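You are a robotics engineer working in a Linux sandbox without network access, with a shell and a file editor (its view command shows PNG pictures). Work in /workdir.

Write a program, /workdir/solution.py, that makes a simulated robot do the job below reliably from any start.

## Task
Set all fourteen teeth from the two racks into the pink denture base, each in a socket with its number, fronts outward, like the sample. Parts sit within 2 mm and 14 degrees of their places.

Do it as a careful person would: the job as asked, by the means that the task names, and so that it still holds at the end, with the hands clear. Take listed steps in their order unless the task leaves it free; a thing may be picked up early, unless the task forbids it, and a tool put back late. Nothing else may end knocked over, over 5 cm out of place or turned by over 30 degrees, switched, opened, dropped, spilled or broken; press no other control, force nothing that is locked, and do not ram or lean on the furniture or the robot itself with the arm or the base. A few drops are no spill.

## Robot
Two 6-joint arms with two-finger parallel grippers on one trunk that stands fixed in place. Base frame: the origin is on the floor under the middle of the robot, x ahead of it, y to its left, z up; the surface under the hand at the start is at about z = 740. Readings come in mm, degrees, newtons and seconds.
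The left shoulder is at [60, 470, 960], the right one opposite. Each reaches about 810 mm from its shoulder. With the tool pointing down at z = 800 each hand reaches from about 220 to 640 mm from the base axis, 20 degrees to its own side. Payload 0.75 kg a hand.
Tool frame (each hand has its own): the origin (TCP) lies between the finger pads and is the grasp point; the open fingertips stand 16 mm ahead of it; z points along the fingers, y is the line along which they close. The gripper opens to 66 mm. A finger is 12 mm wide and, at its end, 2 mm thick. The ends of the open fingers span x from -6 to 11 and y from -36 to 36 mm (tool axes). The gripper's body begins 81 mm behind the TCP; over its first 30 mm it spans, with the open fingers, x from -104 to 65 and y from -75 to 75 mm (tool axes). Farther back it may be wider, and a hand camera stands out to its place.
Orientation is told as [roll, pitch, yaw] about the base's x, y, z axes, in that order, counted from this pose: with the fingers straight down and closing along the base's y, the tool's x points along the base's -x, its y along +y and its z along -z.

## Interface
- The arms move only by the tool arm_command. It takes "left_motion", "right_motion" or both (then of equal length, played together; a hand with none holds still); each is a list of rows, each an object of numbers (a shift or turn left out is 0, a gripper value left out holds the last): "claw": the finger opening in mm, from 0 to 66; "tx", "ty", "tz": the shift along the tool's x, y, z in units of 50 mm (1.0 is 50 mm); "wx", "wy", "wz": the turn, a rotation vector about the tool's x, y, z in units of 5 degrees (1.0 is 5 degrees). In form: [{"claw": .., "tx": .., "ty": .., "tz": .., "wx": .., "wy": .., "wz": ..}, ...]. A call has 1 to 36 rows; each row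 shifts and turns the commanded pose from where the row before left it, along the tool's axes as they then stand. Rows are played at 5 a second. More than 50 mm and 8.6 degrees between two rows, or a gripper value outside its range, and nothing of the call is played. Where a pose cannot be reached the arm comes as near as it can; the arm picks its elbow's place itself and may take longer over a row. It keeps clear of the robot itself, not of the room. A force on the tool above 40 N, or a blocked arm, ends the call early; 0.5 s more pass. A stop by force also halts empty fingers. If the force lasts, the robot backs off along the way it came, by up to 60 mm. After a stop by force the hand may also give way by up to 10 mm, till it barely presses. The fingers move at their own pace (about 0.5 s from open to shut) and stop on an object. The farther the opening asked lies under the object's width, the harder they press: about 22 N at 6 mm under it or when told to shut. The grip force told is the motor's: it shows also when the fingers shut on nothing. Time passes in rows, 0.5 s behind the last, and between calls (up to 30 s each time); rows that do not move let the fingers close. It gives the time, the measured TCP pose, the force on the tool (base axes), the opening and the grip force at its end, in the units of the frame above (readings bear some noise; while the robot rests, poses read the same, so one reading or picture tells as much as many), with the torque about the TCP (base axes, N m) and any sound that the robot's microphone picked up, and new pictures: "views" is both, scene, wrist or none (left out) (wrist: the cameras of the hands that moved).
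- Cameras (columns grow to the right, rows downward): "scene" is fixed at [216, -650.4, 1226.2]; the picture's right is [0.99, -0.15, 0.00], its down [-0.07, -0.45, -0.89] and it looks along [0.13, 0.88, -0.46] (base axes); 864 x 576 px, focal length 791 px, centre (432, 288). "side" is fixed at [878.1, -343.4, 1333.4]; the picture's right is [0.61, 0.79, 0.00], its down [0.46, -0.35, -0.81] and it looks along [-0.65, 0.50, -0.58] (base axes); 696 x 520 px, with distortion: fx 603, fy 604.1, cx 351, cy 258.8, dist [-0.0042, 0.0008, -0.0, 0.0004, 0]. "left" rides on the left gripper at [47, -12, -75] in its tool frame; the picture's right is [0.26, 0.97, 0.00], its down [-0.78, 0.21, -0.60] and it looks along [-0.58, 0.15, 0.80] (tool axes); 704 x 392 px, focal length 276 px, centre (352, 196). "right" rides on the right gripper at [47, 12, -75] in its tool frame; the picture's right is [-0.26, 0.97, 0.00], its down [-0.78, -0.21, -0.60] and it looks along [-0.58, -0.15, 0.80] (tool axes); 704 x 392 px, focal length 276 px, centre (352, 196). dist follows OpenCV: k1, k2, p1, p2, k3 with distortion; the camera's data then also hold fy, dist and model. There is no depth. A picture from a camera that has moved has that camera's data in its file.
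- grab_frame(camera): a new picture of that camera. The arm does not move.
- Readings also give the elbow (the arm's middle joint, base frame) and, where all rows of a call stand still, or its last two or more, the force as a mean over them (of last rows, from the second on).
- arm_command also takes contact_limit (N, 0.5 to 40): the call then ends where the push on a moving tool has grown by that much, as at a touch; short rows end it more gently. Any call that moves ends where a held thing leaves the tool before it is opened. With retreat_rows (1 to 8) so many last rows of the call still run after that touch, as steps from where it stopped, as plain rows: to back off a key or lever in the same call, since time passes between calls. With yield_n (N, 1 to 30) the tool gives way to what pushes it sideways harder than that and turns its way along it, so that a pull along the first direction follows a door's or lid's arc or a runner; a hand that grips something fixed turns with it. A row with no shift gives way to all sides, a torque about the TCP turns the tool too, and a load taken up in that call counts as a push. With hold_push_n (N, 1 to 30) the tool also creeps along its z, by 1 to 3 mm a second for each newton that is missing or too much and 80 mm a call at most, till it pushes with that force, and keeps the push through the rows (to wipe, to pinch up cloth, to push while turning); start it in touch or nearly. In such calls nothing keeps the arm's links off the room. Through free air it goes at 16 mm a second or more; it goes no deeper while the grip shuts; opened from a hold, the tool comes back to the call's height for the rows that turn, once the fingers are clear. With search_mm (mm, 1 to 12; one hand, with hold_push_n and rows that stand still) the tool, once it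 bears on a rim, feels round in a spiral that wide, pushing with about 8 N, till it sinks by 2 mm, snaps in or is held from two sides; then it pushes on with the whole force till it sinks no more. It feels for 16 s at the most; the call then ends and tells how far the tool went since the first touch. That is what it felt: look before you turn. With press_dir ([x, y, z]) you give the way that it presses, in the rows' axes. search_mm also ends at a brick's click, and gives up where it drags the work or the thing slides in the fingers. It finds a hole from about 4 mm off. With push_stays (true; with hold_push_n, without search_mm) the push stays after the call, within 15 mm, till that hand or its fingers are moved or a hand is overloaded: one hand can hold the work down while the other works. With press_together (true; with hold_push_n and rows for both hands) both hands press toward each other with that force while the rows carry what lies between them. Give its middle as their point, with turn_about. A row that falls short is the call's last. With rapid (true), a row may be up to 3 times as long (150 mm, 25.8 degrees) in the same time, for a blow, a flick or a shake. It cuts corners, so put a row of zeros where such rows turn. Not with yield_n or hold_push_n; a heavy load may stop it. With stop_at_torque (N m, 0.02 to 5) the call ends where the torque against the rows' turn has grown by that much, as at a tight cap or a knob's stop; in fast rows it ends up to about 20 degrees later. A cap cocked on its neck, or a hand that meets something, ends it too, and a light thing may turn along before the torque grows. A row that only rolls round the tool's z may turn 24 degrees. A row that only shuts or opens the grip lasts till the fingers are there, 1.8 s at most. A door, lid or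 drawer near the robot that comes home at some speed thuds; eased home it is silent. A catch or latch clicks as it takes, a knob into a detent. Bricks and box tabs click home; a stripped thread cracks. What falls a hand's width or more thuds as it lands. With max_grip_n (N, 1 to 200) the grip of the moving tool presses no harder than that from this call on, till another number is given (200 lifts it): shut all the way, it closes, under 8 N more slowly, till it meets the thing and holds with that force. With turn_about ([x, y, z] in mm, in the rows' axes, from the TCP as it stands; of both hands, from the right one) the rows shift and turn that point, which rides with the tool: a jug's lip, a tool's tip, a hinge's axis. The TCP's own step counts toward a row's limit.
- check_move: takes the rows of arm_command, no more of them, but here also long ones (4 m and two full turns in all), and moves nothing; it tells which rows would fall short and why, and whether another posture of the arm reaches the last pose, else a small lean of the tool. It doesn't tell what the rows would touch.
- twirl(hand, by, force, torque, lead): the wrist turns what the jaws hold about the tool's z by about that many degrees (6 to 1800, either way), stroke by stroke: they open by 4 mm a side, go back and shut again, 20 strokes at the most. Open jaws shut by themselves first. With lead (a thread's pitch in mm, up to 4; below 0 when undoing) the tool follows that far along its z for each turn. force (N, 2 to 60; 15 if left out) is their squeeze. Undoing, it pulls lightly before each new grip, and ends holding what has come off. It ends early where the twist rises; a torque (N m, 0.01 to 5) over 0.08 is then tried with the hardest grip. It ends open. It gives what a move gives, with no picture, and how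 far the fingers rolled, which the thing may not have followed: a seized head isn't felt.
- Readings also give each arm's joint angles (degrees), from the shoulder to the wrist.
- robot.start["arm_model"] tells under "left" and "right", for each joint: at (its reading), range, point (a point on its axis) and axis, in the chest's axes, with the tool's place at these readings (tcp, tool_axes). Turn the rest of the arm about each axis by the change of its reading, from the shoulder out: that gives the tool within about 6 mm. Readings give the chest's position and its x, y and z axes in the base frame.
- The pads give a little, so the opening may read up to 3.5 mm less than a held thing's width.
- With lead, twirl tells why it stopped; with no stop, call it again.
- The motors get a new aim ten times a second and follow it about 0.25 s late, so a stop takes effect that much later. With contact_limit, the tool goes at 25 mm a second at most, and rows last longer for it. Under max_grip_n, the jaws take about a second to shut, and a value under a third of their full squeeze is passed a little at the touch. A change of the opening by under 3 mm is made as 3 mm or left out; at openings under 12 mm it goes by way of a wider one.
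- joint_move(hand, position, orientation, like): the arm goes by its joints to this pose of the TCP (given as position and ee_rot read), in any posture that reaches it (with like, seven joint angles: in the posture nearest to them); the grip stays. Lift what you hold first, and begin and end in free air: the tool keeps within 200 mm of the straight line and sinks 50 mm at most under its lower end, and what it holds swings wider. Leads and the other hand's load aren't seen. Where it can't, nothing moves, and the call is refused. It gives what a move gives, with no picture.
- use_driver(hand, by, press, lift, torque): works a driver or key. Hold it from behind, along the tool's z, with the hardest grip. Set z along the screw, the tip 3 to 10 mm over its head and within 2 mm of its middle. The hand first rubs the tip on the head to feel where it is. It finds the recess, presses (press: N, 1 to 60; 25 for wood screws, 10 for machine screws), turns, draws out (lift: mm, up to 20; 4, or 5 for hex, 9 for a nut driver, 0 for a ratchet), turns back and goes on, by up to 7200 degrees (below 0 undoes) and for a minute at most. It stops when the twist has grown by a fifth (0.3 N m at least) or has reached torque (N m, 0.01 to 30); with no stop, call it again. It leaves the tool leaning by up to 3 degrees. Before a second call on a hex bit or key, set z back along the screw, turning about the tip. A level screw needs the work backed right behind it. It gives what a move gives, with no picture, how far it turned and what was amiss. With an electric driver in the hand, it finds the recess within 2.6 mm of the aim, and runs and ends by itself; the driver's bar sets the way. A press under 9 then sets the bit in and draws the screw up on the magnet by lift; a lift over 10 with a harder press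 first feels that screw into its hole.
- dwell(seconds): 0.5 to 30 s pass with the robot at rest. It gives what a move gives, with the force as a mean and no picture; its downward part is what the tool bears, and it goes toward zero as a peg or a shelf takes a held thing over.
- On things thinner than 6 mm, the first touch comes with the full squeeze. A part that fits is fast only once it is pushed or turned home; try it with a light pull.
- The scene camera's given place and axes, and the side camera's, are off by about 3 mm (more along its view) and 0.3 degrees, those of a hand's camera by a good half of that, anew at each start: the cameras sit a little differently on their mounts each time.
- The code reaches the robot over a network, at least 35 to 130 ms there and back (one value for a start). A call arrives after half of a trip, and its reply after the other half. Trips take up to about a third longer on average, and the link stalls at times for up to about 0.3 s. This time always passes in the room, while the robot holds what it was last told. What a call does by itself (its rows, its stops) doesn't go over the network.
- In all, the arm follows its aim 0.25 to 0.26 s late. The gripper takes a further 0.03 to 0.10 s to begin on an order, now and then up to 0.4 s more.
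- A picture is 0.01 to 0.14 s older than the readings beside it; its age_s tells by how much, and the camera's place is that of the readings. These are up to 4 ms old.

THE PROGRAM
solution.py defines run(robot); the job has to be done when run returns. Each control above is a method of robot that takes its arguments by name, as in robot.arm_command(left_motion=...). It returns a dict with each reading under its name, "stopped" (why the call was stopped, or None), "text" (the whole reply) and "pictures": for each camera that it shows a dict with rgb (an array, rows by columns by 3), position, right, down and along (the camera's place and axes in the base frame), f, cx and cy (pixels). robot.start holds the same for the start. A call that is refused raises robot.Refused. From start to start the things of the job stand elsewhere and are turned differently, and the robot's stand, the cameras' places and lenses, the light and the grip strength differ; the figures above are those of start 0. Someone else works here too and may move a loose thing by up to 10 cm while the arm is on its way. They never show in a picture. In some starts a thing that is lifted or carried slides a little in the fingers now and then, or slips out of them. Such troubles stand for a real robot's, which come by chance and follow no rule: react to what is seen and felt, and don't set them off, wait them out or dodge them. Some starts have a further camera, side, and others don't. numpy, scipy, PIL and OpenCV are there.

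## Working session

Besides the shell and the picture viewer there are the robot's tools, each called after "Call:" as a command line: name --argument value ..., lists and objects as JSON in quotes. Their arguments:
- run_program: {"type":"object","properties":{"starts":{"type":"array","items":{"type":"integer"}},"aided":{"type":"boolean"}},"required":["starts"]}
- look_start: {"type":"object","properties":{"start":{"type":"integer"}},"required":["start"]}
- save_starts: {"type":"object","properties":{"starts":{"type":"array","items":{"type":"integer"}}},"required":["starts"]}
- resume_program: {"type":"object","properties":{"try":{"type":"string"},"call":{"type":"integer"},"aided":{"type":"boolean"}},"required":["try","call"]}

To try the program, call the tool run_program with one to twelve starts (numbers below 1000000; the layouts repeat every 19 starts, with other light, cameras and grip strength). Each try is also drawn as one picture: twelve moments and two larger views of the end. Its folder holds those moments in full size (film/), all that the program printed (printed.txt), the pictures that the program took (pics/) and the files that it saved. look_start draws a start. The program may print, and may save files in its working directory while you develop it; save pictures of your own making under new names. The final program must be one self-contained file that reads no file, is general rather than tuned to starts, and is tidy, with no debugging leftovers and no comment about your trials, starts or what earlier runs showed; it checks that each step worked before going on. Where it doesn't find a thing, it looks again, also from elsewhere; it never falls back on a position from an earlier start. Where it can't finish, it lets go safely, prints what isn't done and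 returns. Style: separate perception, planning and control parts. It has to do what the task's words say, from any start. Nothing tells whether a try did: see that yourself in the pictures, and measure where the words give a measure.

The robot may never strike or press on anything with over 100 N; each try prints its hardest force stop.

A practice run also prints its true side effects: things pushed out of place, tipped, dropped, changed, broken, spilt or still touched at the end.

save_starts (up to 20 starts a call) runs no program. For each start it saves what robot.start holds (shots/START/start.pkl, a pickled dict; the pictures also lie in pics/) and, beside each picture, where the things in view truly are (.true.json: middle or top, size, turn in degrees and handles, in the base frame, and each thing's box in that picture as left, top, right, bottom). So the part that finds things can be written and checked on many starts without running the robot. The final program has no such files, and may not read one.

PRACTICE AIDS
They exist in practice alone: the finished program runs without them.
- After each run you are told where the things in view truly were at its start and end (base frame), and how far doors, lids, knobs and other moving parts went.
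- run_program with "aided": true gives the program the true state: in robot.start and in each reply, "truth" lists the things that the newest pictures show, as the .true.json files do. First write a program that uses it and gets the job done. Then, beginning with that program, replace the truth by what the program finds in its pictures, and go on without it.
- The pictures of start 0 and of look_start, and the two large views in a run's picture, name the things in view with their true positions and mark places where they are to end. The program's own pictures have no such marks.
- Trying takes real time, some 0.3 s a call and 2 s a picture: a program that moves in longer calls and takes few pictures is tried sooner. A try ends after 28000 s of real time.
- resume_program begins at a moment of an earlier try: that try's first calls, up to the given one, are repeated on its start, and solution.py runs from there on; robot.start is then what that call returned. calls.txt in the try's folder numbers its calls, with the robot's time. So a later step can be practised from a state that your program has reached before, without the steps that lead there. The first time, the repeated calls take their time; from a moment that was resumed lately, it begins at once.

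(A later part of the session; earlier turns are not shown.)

```bash
cd /workdir; cat src/k_plan.py
```

```text
# ======================================================================================
# Planning: where the gripper has room
# ======================================================================================

CLUTTER_Z = TABLE_Z + 62    # other things near the work are no higher than this
DECK = (195.0, 845.0)       # the robot's own deck: how far it reaches in x, and its height
RELEASE = 5.0               # by how much the fingers open to let go of a tooth in a socket


class Arch:
    """The heights of the base and of its teeth, in its own frame."""

    CELL, HALF = 0.5, 110

    def __init__(self):
        points = (np.indices((2 * self.HALF + 1, 2 * self.HALF + 1)).transpose(1, 2, 0) - self.HALF) * self.CELL
        gum = np.zeros(points.shape[:2], np.uint8)
        cv2.polylines(gum, [np.transpose(self.cells(GUM_LINE)[::-1]).astype(np.int32)], False, 1, round(GUM_WIDTH / self.CELL))
        self.bare = np.where(gum, 0, np.where(length(points) < BASE_RADIUS + 2, -PALATE_DEPTH, -np.inf))
        crowns = np.full((len(SOCKETS), *gum.shape), -99, np.float32)
        for crown, (shape, seat) in zip(crowns, seated_teeth(SOCKETS)):
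            surface = carry(seat, shape.surface)
            np.maximum.at(crown, self.cells(surface), surface[:, 2])
            crown[:] = grown(crown, 1)
        self.crowns, self.owners = np.maximum(crowns.max(0), self.bare), crowns.argmax(0)

    def cells(self, points):
        cells = np.clip(points[..., :2] / self.CELL + self.HALF + 0.5, 0, 2 * self.HALF)
        return tuple(np.moveaxis(cells.astype(int), -1, 0))

    def heights(self, points, filled):
        cells, there = self.cells(points), np.array([socket in filled for socket in SOCKETS])
        return np.where(there[self.owners[cells]], self.crowns[cells], self.bare[cells])


ARCH = Arch()


class Bench:
    """What is known about the table and the work on it."""

    def __init__(self, base, racks, things):
        self.base = base
        self.filled = []        # the sockets that hold their teeth
        self.loose = []         # matches of the teeth that stand or lie about
        self.places = []        # where teeth have stood, so that the table is level there
        self.failures = []      # tool poses in which a tooth could not be taken
        self.racks, self.things = racks, things

    def bareness(self):
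        """For each of MAP_POINTS, how far the table is bare round it."""
        taken = self.racks | (opened(self.things, 5) > 0) | (gap(MAP_POINTS, self.base[:3, 3]) < BASE_RADIUS + 10)
        for other in self.loose:
            taken[map_cells(other.middle)] = True
        return ndimage.distance_transform_edt(~taken) * MAP_CELL

    def free_places(self):
        """Places among the teeth where one can be put down, and what speaks against each."""
        among = np.zeros(self.racks.shape, np.uint8)
        cv2.fillConvexPoly(among, cv2.convexHull(np.transpose(map_cells(np.array(self.places))[::-1]).astype(np.int32)), 1)
        room, places = self.bareness() * among, []
        while len(places) < 14 and room.max() > 18:
            places.append((MAP_POINTS[np.unravel_index(room.argmax(), room.shape)], room.max()))
            room[gap(MAP_POINTS, places[-1][0]) < 50] = 0
        return np.reshape([place for place, _ in places], (-1, 3)), np.array([max(40 - free, 0) / 8 for _, free in places])


class Ground:
    """Maps of how high things stand round a tooth: as far as is known, and as is to be feared.

    Each map has a second, widened form for the sparse points of the gripper's body.
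    """

    def __init__(self, bench, tooth=None):
        self.bench = bench
        known = np.where(MAP_POINTS[..., 0] < DECK[0], DECK[1], np.where(bench.racks, RACK_Z, TABLE_Z)).astype(np.float32)
        for other in bench.loose:
            if other is not tooth:
                surface = carry(other.frame, other.shape.surface)
                np.maximum.at(known, map_cells(surface), surface[:, 2])
        away = np.ones(known.shape, np.uint8)
        away[map_cells(np.array(bench.places + [other.middle for other in bench.loose] + [MAP_CORNER]))] = 0
        away = cv2.distanceTransform(away, cv2.DIST_L2, 3) * MAP_CELL
        feared = np.minimum(np.where(bench.things, CLUTTER_Z, TABLE_Z), TABLE_Z + 1.5 * np.maximum(away - 18, 0))
        base = RIM_Z + ARCH.heights(carry(inverse(bench.base), MAP_POINTS), bench.filled)
        self.known = grown(known, 1), grown(np.maximum(known, base).astype(np.float32), 6) + 4
        self.feared = feared, grown(np.maximum(feared, TABLE_Z + 15).astype(np.float32), 6) + 4

    def clearances(self, tools, openings):
        """How far the gripper stays above what is known, and above what is feared."""
        fingers, body = carry(tools, finger_points(openings)), carry(tools, BODY_POINTS)
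        cells = map_cells(fingers), map_cells(body)
        known, feared = ([heights[own] for heights, own in zip(maps, cells)] for maps in (self.known, self.feared))
        near = gap(fingers, self.bench.base[:3, 3]) < BASE_RADIUS + 3
        arch = RIM_Z + ARCH.heights(carry(inverse(self.bench.base), fingers[near]), self.bench.filled)
        known[0][near] = np.maximum(known[0][near], arch)
        return [np.minimum((fingers[..., 2] - low).min(-1), (body[..., 2] - high).min(-1)) for low, high in (known, feared)]


def strain(arms, tools):
    """For each arm, how awkward some tool poses are; infinite where they cannot be taken up."""
    costs = []
    for arm in arms:
        joints = arm.calibration.solve(tools, rough=True)
        cost = (np.maximum(42 - joints[..., 2], 0) ** 2 + np.maximum(30 - joints[..., 4], 0) ** 2) / 100
        costs.append(np.where(arm.chain.allows(joints), cost, np.inf))
    return np.array(costs)


def viewpoints(arm, target, ground, nearest=110):
    """Joint angles for close looks at a place, each from as new a side as possible."""
    mount, distances = arm.calibration.mount, np.arange(nearest, 210.0, 6)
    leans, yaws = (grid.ravel() for grid in np.meshgrid((8, 30, 42), np.arange(0, 360, 20)))
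    turns = (turn('z', yaws + heading(target - arm.chain.shoulder)) @ turn('y', 180 - leans))[:, :3, :3]
    rays = turns @ mount[:3, :3] @ unit(np.array([0, -0.5, 1]))
    tools = pose(turns[:, None], (target - turns @ mount[:3, 3])[:, None] - distances[:, None] * rays[:, None])
    fits = (ground.clearances(tools, 40)[0] > 8) & (carry(tools, FINGERTIP)[..., 2] > CLUTTER_Z + 3)
    fits &= carry(tools, BODY_POINTS)[..., 2].min(-1) > CLUTTER_Z + 3
    tools = tools[np.arange(len(tools)), fits.argmax(1)]
    usable = fits.any(1) & (strain([arm], tools)[0] < np.inf)
    merits = np.where(usable, -distances[fits.argmax(1)] - 2 * np.abs(leans - 30) / 3, -np.inf)
    joints, novelty = arm.calibration.solve(tools), np.full(len(rays), 0.8)
    for _ in range(usable.sum()):
        best = np.argmax(merits + 200 * novelty - 0.15 * np.abs(joints - arm.joints).max(1))
        merits[best], novelty = -np.inf, np.minimum(novelty, length(rays - rays[best]))
        yield joints[best]


def face(arm, target, distance, lean, side_lean, spin, beside=0):
    """Joint angles that put a target into the finger-free half of the hand's view; or None.

    The hand leans further outward than asked where it could not reach otherwise.
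    """
    azimuth = heading(target - arm.chain.shoulder)
    for lean in range(lean, 41, 3):
        tool = (shift(*target) @ turn('z', azimuth) @ turn('x', side_lean) @ turn('y', 180 - lean)
                @ turn('z', spin) @ shift(-8, beside, -distance - FINGERTIP[2]))
        joints = arm.calibration.solve(tool)
        if arm.chain.allows(joints):
            return joints
    return None


def base_lookout(arm, spin, bench):
    """Joint angles that show the base, and a held tooth against bare table beside it."""
    bareness, options = bench.bareness(), []
    for extra in (0, -40, 40, -80, 80):
        for beside in (-60, 60):
            joints = face(arm, bench.base[:3, 3], 42, 0, 0, wrap(spin + extra), beside)
            if joints is not None:
                tool = arm.calibration.tool(joints)
                eye = (tool @ arm.calibration.mount)[:3, 3]
                ray = carry(tool, FINGERTIP) - eye
                backdrop = bareness[map_cells(eye + ray * (TABLE_Z - eye[2]) / ray[2])]
                options.append((min(backdrop, 30) - abs(extra) / 8 - tilt_of(tool @ FINGERS_DOWN) / 3, joints))
    return max(options, key=lambda option: option[0], default=(0, None))[1]


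# ======================================================================================
# Planning: how to hold a tooth and where to take it
# ======================================================================================

# How far up a standing tooth the fingers take it: on its front and back, and on its sides.
GRIP_HEIGHTS = {'central incisor': (10.2, 13.6), 'lateral incisor': (10.2, 13.4), 'canine': (10.5, 12.5),
                'premolar': (11.9, 12.3), 'molar': (11.9, 12.3)}
LEANS = (-42, -34, -26, -18, -9, 0, 8, 15, 22, 28, 34, 39, 44)


@dataclass(eq=False)
class Hold:
    """A way to hold a tooth, or a stack of such ways."""
    shape: Shape
    tool: np.ndarray        # the tool's pose in the tooth's frame
    width: np.ndarray

    def __getitem__(self, index):
        return Hold(self.shape, self.tool[index], self.width[index])

    def __add__(self, other):
        return Hold(self.shape, np.concatenate([self.tool, other.tool]), np.r_[self.width, other.width])

    @property
    def approach(self):
        """The opening with which the fingers come down round the tooth."""
        return np.maximum(self.width + 8, 13.0)

    @property
    def lean(self):
        """Of the tool from the tooth's axis; positive where the camera looks at the tooth's side."""
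        return np.degrees(np.arctan2(-self.tool[..., 2, 0], -self.tool[..., 2, 2]))

    @property
    def skew(self):
        """By how much the fingers close aslant of the tooth's faces."""
        return np.abs((heading(self.tool[..., :2, 1]) + 45) % 90 - 45)

    @property
    def blind(self):
        """Whether the camera looks along the tooth, so that the crown hides the root."""
        return np.abs(self.lean + 25) < 21

    @property
    def rolling(self):
        """Whether the fingers are on the slopes of a front tooth."""
        return (self.shape.period == 360) & (np.abs(self.tool[..., 1, 1]) > 0.5)

    @property
    def cost(self):
        return (np.abs(self.lean - 8) / 12 + self.skew / 5 + 3.0 * self.blind + 2.0 * self.rolling
                + 4.0 * (self.blind & self.rolling))


def centred(shape, tools):
    """Holds with some tool poses shifted so that the tooth is midway between the fingers."""
    points = carry(inverse(tools), shape.surface[::3])
    across = np.where(points[..., 2] < FINGERTIP[2], points[..., 1], np.nan)
    low, high = np.nanmin(across, -1), np.nanmax(across, -1)
    return Hold(shape, tools @ pose(position=np.outer(low + high, (0, 0.5, 0))), high - low)


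def standing_holds(shape):
    return centred(shape, np.array([
        standing(0, 0, GRIP_HEIGHTS[shape.kind][60 < yaw % 180 < 120], yaw) @ turn('y', 180 - lean) @ shift(*-GRIP_POINT)
        for yaw in range(0, 360, 15) for lean in LEANS]))


STANDING_HOLDS = {kind: standing_holds(shape) for kind, shape in SHAPES.items()}


def holds_of(tooth):
    """The ways to take a tooth.  A lying one is pinched level, right down at what it lies on."""
    if tilt_of(tooth.frame) < 45:
        return STANDING_HOLDS[tooth.shape.kind]
    crown, floor = carry(tooth.frame, (0, 0, 13)), carry(tooth.frame, tooth.shape.surface)[:, 2].min()
    corner = standing(*crown[:2], max(floor, TABLE_Z) + 0.3, heading(-tooth.frame[:3, 2]))
    tools = [corner @ turn('y', 180 - slope) @ shift(np.clip(-slope / 4, -4.9, 4.9), 0, 0) @ turn('z', spin) @ shift(*-FINGERTIP)
             for slope in (-35, -25, -12, 0, 12, 22, 30, 36, 42) for spin in (0, 180)]
    return centred(tooth.shape, inverse(tooth.frame) @ np.array(tools))


def room_to_sink(hold, mouth, filled):
    """How deep a root can enter a socket, with its mouth at a pose in the base's frame, before the fingers touch."""
    tools = mouth @ hold.tool
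    points = np.concatenate([carry(tools, finger_points(hold.width - PAD_GIVE + play)) for play in (0, RELEASE)], -2)
    return (points[..., 2] - ARCH.heights(points, filled)).min(-1)


def mouths_of(socket):
    """The poses of a tooth about to enter a socket: two where it looks the same both ways round."""
    return socket.frame @ turn('z', np.arange(0, 360, SHAPES[socket.kind].period))


def next_aim(misses):
    """Where to try a socket's mouth next, from where the root has landed on its rim so far."""
    grid = np.mgrid[-3:3.1:0.25, -3:3.1:0.25].reshape(2, -1).T
    belief = np.exp(-(length(grid) / 1.3) ** 2)
    for miss in misses:
        belief *= 1 - 0.9 * np.exp(-(length(grid - miss[:2]) / 0.9) ** 4)
    return np.r_[grid[(np.exp(-(length(grid[:, None] - grid) / 0.8) ** 2) @ belief).argmax()], 0]


@dataclass(eq=False)
class Move:
    """An arm takes a tooth with a hold, to bring it to a socket in the end."""
    tooth: Match
    socket: Socket
    arm: object
    hold: Hold


class Planner:
    """Chooses the cheapest ways for the teeth.  Costs are arrays over the arms, the holds and the poses."""

    DETOUR = 9.0        # the cost of putting a tooth down to take it anew

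    def __init__(self, arms, bench):
        self.arms, self.bench = arms, bench

    def table_costs(self, holds, frames, ground):
        """Of taking a tooth, or of putting it down, in some poses."""
        tools = frames @ holds.tool[:, None]
        costs = strain(self.arms, tools) + strain(self.arms, shift(0, 0, 45) @ tools) / 2
        crowding, possible = np.zeros(costs.shape[1:]), np.argwhere(costs.min(0) < np.inf)
        for part in np.array_split(possible, len(possible) // 1000 + 1):
            known, feared = ground.clearances(tools[tuple(part.T)], holds.approach[part[:, 0]])
            crowding[tuple(part.T)] = np.where(known < -4, np.inf, 5 * np.maximum(-known, 0) + np.maximum(-feared, 0) / 4)
        for failure in self.bench.failures:
            crowding += 6 * ((length(tools[..., :3, 3] - failure[:3, 3]) < 10)
                             & ((tools[..., :3, :3] * failure[:3, :3]).sum((-1, -2)) > 2.9))
        return costs + crowding

    def reach_costs(self, holds, socket, ground):
        """Of bringing a tooth to each of a socket's mouths."""
        tools = self.bench.base @ mouths_of(socket) @ holds.tool[:, None]
        body = carry(tools, BODY_POINTS)
        known, feared = ((body[..., 2] - 6 - maps[1][map_cells(body)]).min(-1) for maps in (ground.known, ground.feared))
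        return (2 * strain(self.arms, tools) + strain(self.arms, shift(0, 0, 20) @ tools) / 2 + holds.cost[:, None]
                + np.where(known < -6, np.inf, np.maximum(-feared, 0) / 4))

    @staticmethod
    def sinking_costs(holds, socket, filled):
        """Of the want of room at each of a socket's mouths."""
        room = np.stack([room_to_sink(holds, mouth, filled) for mouth in mouths_of(socket)], -1)
        return np.where(room < 1.5, np.inf, 2 * np.maximum(4.5 - room, 0) ** 2)

    def socket_costs(self, holds, socket, ground):
        return self.reach_costs(holds, socket, ground) + self.sinking_costs(holds, socket, self.bench.filled)

    def rests(self, tooth, first, socket, ground):
        """Poses to put a tooth down in, and the cost of all the way through each for some first holds."""
        places, doubts = self.bench.free_places()
        later, attitudes = STANDING_HOLDS[tooth.shape.kind], [np.eye(4)]
        later = later[later.skew < 1]
        if tilt_of(tooth.frame) >= 45:
            floor = carry(tooth.frame, tooth.shape.surface)[:, 2].min()
            attitudes.append(shift(*-tooth.middle[:2], -floor) @ tooth.frame)
            later = later + holds_of(tooth)
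        turns = turn('z', np.arange(0, 360, 15))[:, None] @ np.array(attitudes)
        frames = pose(position=places)[:, None, None] @ turns
        holds = first + later
        table = self.table_costs(holds, frames.reshape(-1, 4, 4), ground)
        onward = direct = self.socket_costs(holds, socket, ground).min(-1)
        for _ in range(3):
            after = (table + onward[..., None])[:, len(first.width):].min((0, 1)).reshape(frames.shape[:3])
            beside = np.minimum(np.maximum(np.roll(after, 1, 1), np.roll(after, -1, 1)), after + 10)
            costs = table + self.DETOUR + (0.7 * after + 0.3 * beside + doubts[:, None, None]).ravel()
            costs += holds.cost[:, None] / 2
            onward = np.minimum(direct, costs.min(-1, initial=np.inf))
        return frames.reshape(-1, 4, 4), costs[:, :len(first.width)]

    def share_out(self):
        """Give each loose tooth a socket: for each socket its tooth, the holds and their costs."""
        bench, options = self.bench, {}
        empty = [socket for socket in SOCKETS if socket not in bench.filled]
        table = np.full((len(bench.loose), len(empty)), 1e6)
        for row, tooth in enumerate(bench.loose):
            ground, holds = Ground(bench, tooth), holds_of(tooth)
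            taking = self.table_costs(holds, tooth.frame[None], ground)
            anew = STANDING_HOLDS[tooth.shape.kind]
            anew = anew[anew.skew < 1]
            taking = np.concatenate([taking, np.full((len(self.arms), len(anew.width), 1), min(taking.min(), 50) + self.DETOUR)], 1)
            holds, taking = (holds + anew)[taking.min((0, 2)) < np.inf], taking[:, taking.min((0, 2)) < np.inf]
            for column, socket in enumerate(empty):
                if socket.kind == tooth.shape.kind:
                    options[row, column] = tooth, holds, (taking + self.reach_costs(holds, socket, ground)).min(0)
                    table[row, column] = min((options[row, column][2] + self.sinking_costs(holds, socket, bench.filled)).min(), 100)
        return {empty[pair[1]]: options[pair] for pair in zip(*linear_sum_assignment(table)) if pair in options}

    def agenda(self):
        """Teeth and their sockets: first those that had better precede their neighbours, then the hard ones."""
        shares = self.share_out()
        costs = np.zeros((len(SOCKETS), 2, 2))      # by whether the neighbours before and after are set earlier
        for socket, (_, holds, reaching) in shares.items():
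            index = SOCKETS.index(socket)
            for before, after in np.ndindex(2, 2):
                filled = self.bench.filled + SOCKETS[max(index - before, 0):index] + SOCKETS[index + 1:index + 1 + after]
                costs[index, before, after] = min((reaching + self.sinking_costs(holds, socket, filled)).min(), 100)
        orders = np.indices([2] * (len(SOCKETS) + 1)).reshape(len(SOCKETS) + 1, -1).T
        before, after = orders[:, :-1], 1 - orders[:, 1:]
        totals = costs[np.arange(len(SOCKETS)), before, after].sum(1)
        regrets = np.where(before + after == 0, totals[:, None], np.inf).min(0) - costs[:, 0, 0] / 30
        return [(shares[socket][0], socket) for socket in sorted(shares, key=lambda socket: regrets[SOCKETS.index(socket)])]

    def next_move(self):
        """How to take the next tooth; None if no loose tooth can be brought to a socket."""
        for tooth, socket in self.agenda():
            holds, ground = holds_of(tooth), Ground(self.bench, tooth)
            taking = self.table_costs(holds, tooth.frame[None], ground)[..., 0]
            costs = taking + self.socket_costs(holds, socket, ground).min(-1)
            if costs.min() > (taking + holds.cost / 2).min() + self.DETOUR:
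                easy = np.unique(np.argsort(taking + holds.cost / 2)[:, :20])
                detours = self.rests(tooth, holds[easy], socket, ground)[1].min(-1, initial=np.inf)
                costs[:, easy] = np.minimum(costs[:, easy], taking[:, easy] + detours)
            if costs.min() < np.inf:
                arm, hold = np.unravel_index(costs.argmin(), costs.shape)
                return Move(tooth, socket, self.arms[arm], holds[hold])
        return None

    def destination(self, move, straight_on=True):
        """For a tooth in the hand: a mouth of its socket and None, or None and a pose on the table."""
        arm, ground = self.arms.index(move.arm), Ground(self.bench, move.tooth)
        direct = self.socket_costs(move.hold[None], move.socket, ground)[arm, 0] + (0 if straight_on else np.inf)
        if direct.min() > self.DETOUR:
            frames, costs = self.rests(move.tooth, move.hold[None], move.socket, ground)
            if costs[arm, 0].min(initial=np.inf) + 2 < direct.min():
                return None, frames[costs[arm, 0].argmin()]
        return mouths_of(move.socket)[direct.argmin()] if direct.min() < np.inf else None, None
```

```bash
cd /workdir; cat src/m_arm.py src/n_survey.py src/e_spot.py src/g_table.py
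```

```text
# ======================================================================================
# Control: one arm
# ======================================================================================

TRAVEL_Z = RIM_Z + 34       # the gripper crosses the table no lower than this


class Trouble(Exception):
    """A step did not work."""


class Arm:
    """Moves one arm to true poses in spite of the sag and friction of its joints.

    Friction holds a joint still until its aim is a dead band away.  So a joint that is to
    move is aimed that much beyond its goal, and every move ends with all aims set back to
    the middles of their bands, where nothing creeps.
    """

    SAG = np.array([0, 0.0030, 0.0015, 0, 0, 0])        # degrees for each millimetre of lever

    def __init__(self, robot, hand):
        self.robot, self.hand = robot, hand
        self.chain = Chain(robot.start['arm_model'][hand], np.array(robot.start['chest position']))
        self.parked = np.array([np.copysign(10, -self.chain.shoulder[1]), 0, 108, 0, 72, 0])
        self.band = np.array([0.14, 1.2, 0.38, 0.13, 0.24, 0.14])
        self.bias = np.zeros(6)
        self.read(robot.start)
        self.aim = self.measured
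        self.calibration = Calibration(self.chain, inverse(self.measured) @ camera_pose(robot.start['pictures'][hand]))

    @property
    def tool(self):
        return self.calibration.tool(self.joints)

    def read(self, reply):
        rotation = Rotation.from_euler('xyz', reply[f'{self.hand}_ee_rot'], degrees=True).as_matrix()
        self.measured = pose(rotation, reply[f'{self.hand}_position']) @ FINGERS_DOWN
        self.joints = self.chain.solve(self.measured)
        self.opening = reply[f'{self.hand}_width']
        self.reply = reply

    def view(self):
        """The view of the hand's camera from where it stands."""
        picture = (self.reply.get('pictures') or {}).get(self.hand)
        if picture is None:
            picture = self.robot.grab_frame(camera=self.hand)['pictures'][self.hand]
        return View(picture, self.calibration, self.joints, self.opening)

    def jump(self, joints):
        """Go by the robot's own joint move, which also makes its aim known exactly."""
        aim = self.chain.tool(joints)
        angles = Rotation.from_matrix((aim @ inverse(FINGERS_DOWN))[:3, :3]).as_euler('xyz', degrees=True)
        self.read(self.robot.joint_move(hand=self.hand, position=aim[:3, 3].tolist(), orientation=angles.tolist()))
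        self.aim = aim

    def play(self, aims, opening=None, look=False, **options):
        """Send a row for each set of joint aims; an opening goes with the first."""
        most_mm, most_degrees = (140, 24) if options.get('rapid') else (48, 8.2)
        rows = []
        for aim in self.chain.tool(np.array(aims)):
            step = step_of(inverse(self.aim) @ aim)
            count = int(max(length(step[:3]) / most_mm, length(step[3:]) / most_degrees)) + 1
            for index in range(count):
                travel = step[:3] @ motion(step * index / count)[:3, :3]
                values = np.r_[travel / 50, step[3:] / 5] / count
                rows.append(dict(zip(('tx', 'ty', 'tz', 'wx', 'wy', 'wz'), values.tolist())))
            self.aim = aim
        if opening is not None:
            rows[0]['claw'] = float(opening)
        while rows:
            part, rows = rows[:36], rows[36:]
            views = 'wrist' if look and not rows else 'none'
            self.read(self.robot.arm_command(**{f'{self.hand}_motion': part}, views=views, **options))
            if self.reply['stopped']:
                self.aim = self.measured
                raise Trouble(f"the {self.hand} arm stopped: {self.reply['stopped']}")

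    def resting_aim(self, joints):
        return joints - self.SAG * self.chain.levers(joints) - self.bias

    def follow(self, path, **options):
        """Pass through a list of joint angles and come to rest at the last."""
        aims, previous, way = [], self.joints, np.zeros(6)
        for joints in path:
            way = np.where(np.abs(joints - previous) > 0.02, np.sign(joints - previous), way)
            aims.append(self.resting_aim(joints) + way * self.band)
            previous = joints
        self.play(aims + [aims[-1], self.resting_aim(path[-1])], **options)

    def travel(self, goal, **options):
        """Swing to some joint angles, over all that is on the table."""
        distance = length(self.chain.tool(goal)[:3, 3] - self.measured[:3, 3])
        count = int(max(distance / 45, np.abs(goal - self.joints).max() / 16)) + 3
        share = (1 - np.cos(np.linspace(0, np.pi, count + 1)[1:, None])) / 2
        path = self.joints + share * (goal - self.joints)
        outline = np.vstack([finger_points(max(self.opening, options.get('opening', 0))), BODY_POINTS])
        for joints in path[:-1]:
            heights = carry(self.calibration.tool(joints), outline)[:, 2]
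            joints[1] += max(TRAVEL_Z - heights.min(), 0) / self.chain.jacobian(joints, outline[heights.argmin()])[1, 2]
        self.follow(path, rapid=True, **options)

    def park(self):
        """Fold away on the arm's own side."""
        if np.abs(self.joints - self.parked).max() > 8:
            self.travel(self.parked)
            self.jump(self.parked)

    def glide(self, goal, pace=10.0, **options):
        """Take the tool straight to a true pose, pace millimetres to the row."""
        start = self.tool
        step = step_of(inverse(start) @ goal)
        count = int(max(length(step[:3]) / pace, length(step[3:]) / 6)) + 1
        path = self.calibration.solve(start @ np.array([motion(step * index / count) for index in range(1, count + 1)]))
        self.follow(np.clip(path, Chain.LOWEST - [4, 4, 12, 4, 8, 4], Chain.HIGHEST + [4, 1.5, 4, 4, 4, 4]), **options)

    def rise(self, height, pace=10.0, **options):
        self.glide(shift(0, 0, height) @ self.tool, pace, **options)

    def nudge(self, change, learn=True, **options):
        """Turn some joints a little while friction holds the others; learn their bands from it."""
        goal, way = self.joints + change, np.sign(change)
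        rest = self.resting_aim(goal)
        self.play([rest + way * self.band] * 2 + [rest], **options)
        if learn:
            miss = np.clip(self.joints - goal, -0.6, 0.6)
            self.bias += np.where(way, 0.15, 0.35) * miss
            self.band = np.maximum(self.band - 0.08 * way * miss, 0.08)

    def slope(self, point):
        """The way a point of the tool goes for each millimetre that the shoulder alone lifts it."""
        swing = self.chain.jacobian(self.joints, point)[1]
        return swing / swing[2]

    def sink(self, point, depth, **options):
        """Lower a point of the tool by the shoulder alone, which keeps it on a known line."""
        self.nudge(np.eye(6)[1] * -depth / self.chain.jacobian(self.joints, point)[1, 2], learn=False, **options)

    def settle(self, point, target, level, height, along=UP, tries=10):
        """Bring a point of the tool within height of a target, and within level of a line through it.

        Returns by how much it is left off that line and off that height.
        """
        for remaining in range(tries, -1, -1):
            error = target - carry(self.tool, point)
            beside = (error - along * error[2])[:2]
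            if not remaining or (length(beside) <= level and abs(error[2]) <= height):
                return length(beside), abs(error[2])
            swings = self.chain.jacobian(self.joints, point)
            flat = (swings - along * swings[:, 2:])[:, :2]
            second = max((4, 3, 2), key=lambda joint: abs(np.linalg.det(unit(flat[[0, joint]]))) + (0.25 * joint - 1))
            if abs(error[2]) > 0.8 * height:
                used, angles = [0, 1, second], np.linalg.solve(swings[[0, 1, second]].T, error)
            else:
                used, angles = [0, second], np.linalg.solve(flat[[0, second]].T, beside)
            change = np.zeros(6)
            change[used] = np.clip(angles * (np.abs(angles) * length(swings[used]) > 0.6 * level), -3, 3)
            self.nudge(change)

    def grip(self, opening, **options):
        """Move the fingers alone."""
        self.play([self.resting_aim(self.joints)] * 2, opening, **options)


# ======================================================================================
# Control: looking round and calibrating
# ======================================================================================

def survey(arm, twist=0):
    """Views of the part of the table that an arm reaches; a twist of the hand gives other ones."""
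    views, inward = [], -np.sign(arm.chain.shoulder[1])
    for azimuth, radius, lean, spin in ((14, 370, 0, 20), (12, 540, 0, -30), (26, 600, 14, 25), (32, 450, 0, -50),
                                        (45, 350, -8, 10), (56, 480, 0, -25), (44, 590, 10, 0)):
        tool = (shift(*arm.chain.shoulder[:2], TABLE_Z + 150) @ turn('z', inward * azimuth) @ shift(radius, 0, 0)
                @ turn('y', 180 - lean) @ turn('z', inward * (spin + twist)))
        arm.travel(arm.calibration.solve(tool), opening=WIDE_OPEN, look=True)
        views.append(arm.view())
    return views


def sight_base(view, near):
    """The base's pose as a view shows it, whether or not its camera is calibrated; or None."""
    places = [place for place in pink_places(view) if gap(place, near) < 90]
    if places:
        _, base = match_base(view, min(places, key=lambda place: gap(place, near)), (0.88, 0.94, 1.0, 1.06, 1.12))
        base, agreeing = fit_base(view, base, (9, 9, 9, 6, 6, 6), (5, 3, 2, 1.5, 1.5))
        if agreeing > 110:
            return base
    return None


def circle_base(arm, near):
    """Look at the base from many sides: the matched rims and the base's pose in each view."""
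    sightings, place = [], np.r_[near[:2], RIM_Z]
    for distance, lean, side_lean, spin in ((70, 0, 0, 0), (50, 0, 0, -75), (45, 0, 22, -150), (45, 24, 0, -95),
                                            (40, 20, -20, -10), (45, 0, -24, 80), (50, 0, 0, 155), (45, 26, 18, 60)):
        joints = face(arm, place, distance, lean, side_lean, spin)
        if joints is None:
            continue
        arm.travel(joints, opening=WIDE_OPEN, look=True)
        view = arm.view()
        base = sight_base(view, place)
        if base is not None:
            sightings.append((rim_edges(view, base, 1.5), base))
            place = np.r_[base[:2, 3], base[2, 3] if len(sightings) > 1 else max(base[2, 3], RIM_Z)]
        elif not sightings:
            break
    return sightings


def find_base(arms, views):
    """Let the arms circle each pink thing until one proves to be the base; its sightings."""
    tried = []
    for place in sorted((place for view in views for place in pink_places(view)), key=lambda place: abs(place[1])):
        if all(gap(place, other) > 60 for other in tried):
            tried.append(place)
            sightings = []
            for arm in sorted(arms, key=lambda arm: gap(arm.chain.shoulder, place)):
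                sightings += circle_base(arm, place)
                arm.park()
            if sightings:
                return sightings
    raise Trouble('the pink base was not found')


def look_round(arms):
    """Calibrate both arms.  Returns the evidence for that, and the ivory spots in all views."""
    evidence, views = Evidence(), []
    for arm in arms:
        own = survey(arm)
        arm.park()
        for reach in (14, 5, 2):
            fingers = [finger_edges(view, reach) for view in own[1:5]]
            Evidence(fingers).calibrate()
        evidence.fingers += fingers
        views += own
    for view in views:
        view.relocate()
    sightings = find_base(arms, views)
    evidence.rims = [edges for edges, _ in sightings]
    evidence.base = standing(*sightings[0][1][:2, 3], RIM_Z, yaw_of(sightings[0][1]))
    evidence.calibrate()
    seen = [(view, ivory_spots(view)) for view in views + [edges.view for edges in evidence.rims]]
    for radius in (10, 6, 4):
        for view in views:
            view.relocate()
        marks, votes, chances, spots = gather_spots(seen, radius)
        sure = (votes >= 3) & (votes > 0.5 * chances)
        numbers = np.cumsum(sure) - 1
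        evidence.marks, evidence.levels = marks[sure], [(SPOT_Z, 1.0)] * sure.sum()
        evidence.spots = [(view, numbers[which[sure[which]]], pixels[sure[which]]) for view, which, pixels in spots]
        evidence.calibrate()
    return evidence, seen


# ======================================================================================
# Perception: spotting teeth
# ======================================================================================

SPOT_Z = TABLE_Z + 10.2     # the middle of a standing tooth


def ivory_spots(view):
    """The pixels at the middles of small ivory things on the table."""
    level = np.clip(view.yellowness * 300 + 128, 0, 255).astype(np.uint8)
    excess = view.yellowness - (cv2.medianBlur(level, 61) - 128.0) / 300
    red, green, _ = np.moveaxis(cv2.GaussianBlur(view.colour, (0, 0), 0.8), -1, 0)
    ivory = (excess > 0.06) & (green > 0.17) & (red > 0.95 * green) & (red < 1.25 * green)
    near_pink = cv2.dilate(cv2.erode(view.pink.astype(np.uint8), np.ones((2, 2))), np.ones((19, 19))) > 0
    spots = []
    for centre, area in zip(*blobs(ivory, 8)):
        place = view.on_level(centre, SPOT_Z)
        distance = length(place - view.camera[:3, 3])
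        solid = view.scale_at(place) ** 3 * distance / view.focal
        if (distance < view.focal * 1.4 and 18 < area / solid < 230 and view.shows(place, 8)
                and not near_pink[int(centre[1]), int(centre[0])]):
            spots.append(centre)
    return np.reshape(spots, (-1, 2))


def locate_spot(views, near, within):
    """Where the rays of some views meet in the ivory spots nearest to a place; None if too few see one."""
    across, targets = [], []
    for view in views:
        pixels = ivory_spots(view)
        distances = length(pixels - view.project(near)) / view.scale_at(near)
        if distances.min(initial=np.inf) < within:
            ray = view.rays(pixels[distances.argmin()])
            across.append(np.eye(3) - np.outer(ray, ray))
            targets.append(across[-1] @ view.camera[:3, 3])
    if len(across) < min(len(views), 2):
        return None
    return np.linalg.solve(sum(across) + 0.002 * np.eye(3), sum(targets) + 0.002 * near)


def gather_spots(sightings, radius):
    """Group the spots of several views by their places on the table.

    sightings is a list of (view, pixels).  Returns the groups' places, for each the share of
    the views covering it that saw it, and the (view, group indices, pixels) of each view.
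    """
    places = np.vstack([view.on_level(pixels, SPOT_Z) for view, pixels in sightings])
    owner, marks = np.repeat(range(len(sightings)), [len(pixels) for _, pixels in sightings]), []
    group, close = np.full(len(places), -1), gap(places[:, None], places) < radius
    while (support := (close & (group < 0)).sum(1) * (group < 0)).any():
        members = close[support.argmax()] & (group < 0)
        group[members] = len(marks)
        marks.append(np.median(places[members], axis=0))
    marks = np.reshape(marks, (-1, 3))
    chances = sum(view.shows(marks, 8) & (length(marks - view.camera[:3, 3]) < view.focal * 1.2)
                  for view, _ in sightings)
    votes = np.array([len(set(owner[group == index])) for index in range(len(marks))])
    return marks, votes, chances, [(view, group[owner == index], pixels)
                                   for index, (view, pixels) in enumerate(sightings)]


# ======================================================================================
# Perception: what stands on the table
# ======================================================================================

MAP_CELL = 2.0
MAP_CORNER = np.array([60.0, -560.0, TABLE_Z])
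MAP_POINTS = MAP_CORNER + MAP_CELL * np.indices((420, 560, 1))[..., 0].transpose(1, 2, 0)


def map_cells(points):
    cells = np.clip((points[..., :2] - MAP_CORNER[:2]) / MAP_CELL + 0.5, 0, np.subtract(MAP_POINTS.shape[:2], 1))
    return tuple(np.moveaxis(cells.astype(int), -1, 0))


def shade_map(views):
    """How bright each of MAP_POINTS is in most views, as a share of the table round it; 0 if unseen."""
    layers = []
    for view in views:
        seen = view.shows(MAP_POINTS) & (gap(MAP_POINTS, view.camera[:3, 3]) < 330)
        grey = sample(view.colour.min(2), view.project(MAP_POINTS)) * seen
        table = cv2.morphologyEx(cv2.medianBlur(grey, 5), cv2.MORPH_CLOSE, np.ones((61, 61), np.uint8))
        layers.append(np.where(seen, grey / np.maximum(table, 0.6), np.inf))
        view.forget()
    middle = np.isfinite(layers).sum(0, keepdims=True) // 2
    return np.nan_to_num(np.take_along_axis(np.sort(layers, axis=0), middle, 0)[0], posinf=0).astype(np.float32)


def map_table(views):
    """Masks over MAP_POINTS of the racks, and of all else that does not look like bare table."""
    shade = closed(shade_map(views), 1)
    racks = np.zeros(shade.shape, np.uint8)
    for outline in cv2.findContours(opened(closed(shade < 0.55, 3), 6), cv2.RETR_LIST, cv2.CHAIN_APPROX_SIMPLE)[0]:
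        width, span = np.sort(cv2.minAreaRect(outline)[1]) * MAP_CELL
        if 35 < width < 68 and 130 < span < 200:
            cv2.fillConvexPoly(racks, cv2.convexHull(outline), 1)
    return racks > 0, closed(opened((shade < 0.86) & (grown(racks, 6) == 0), 3), 12) > 0
```

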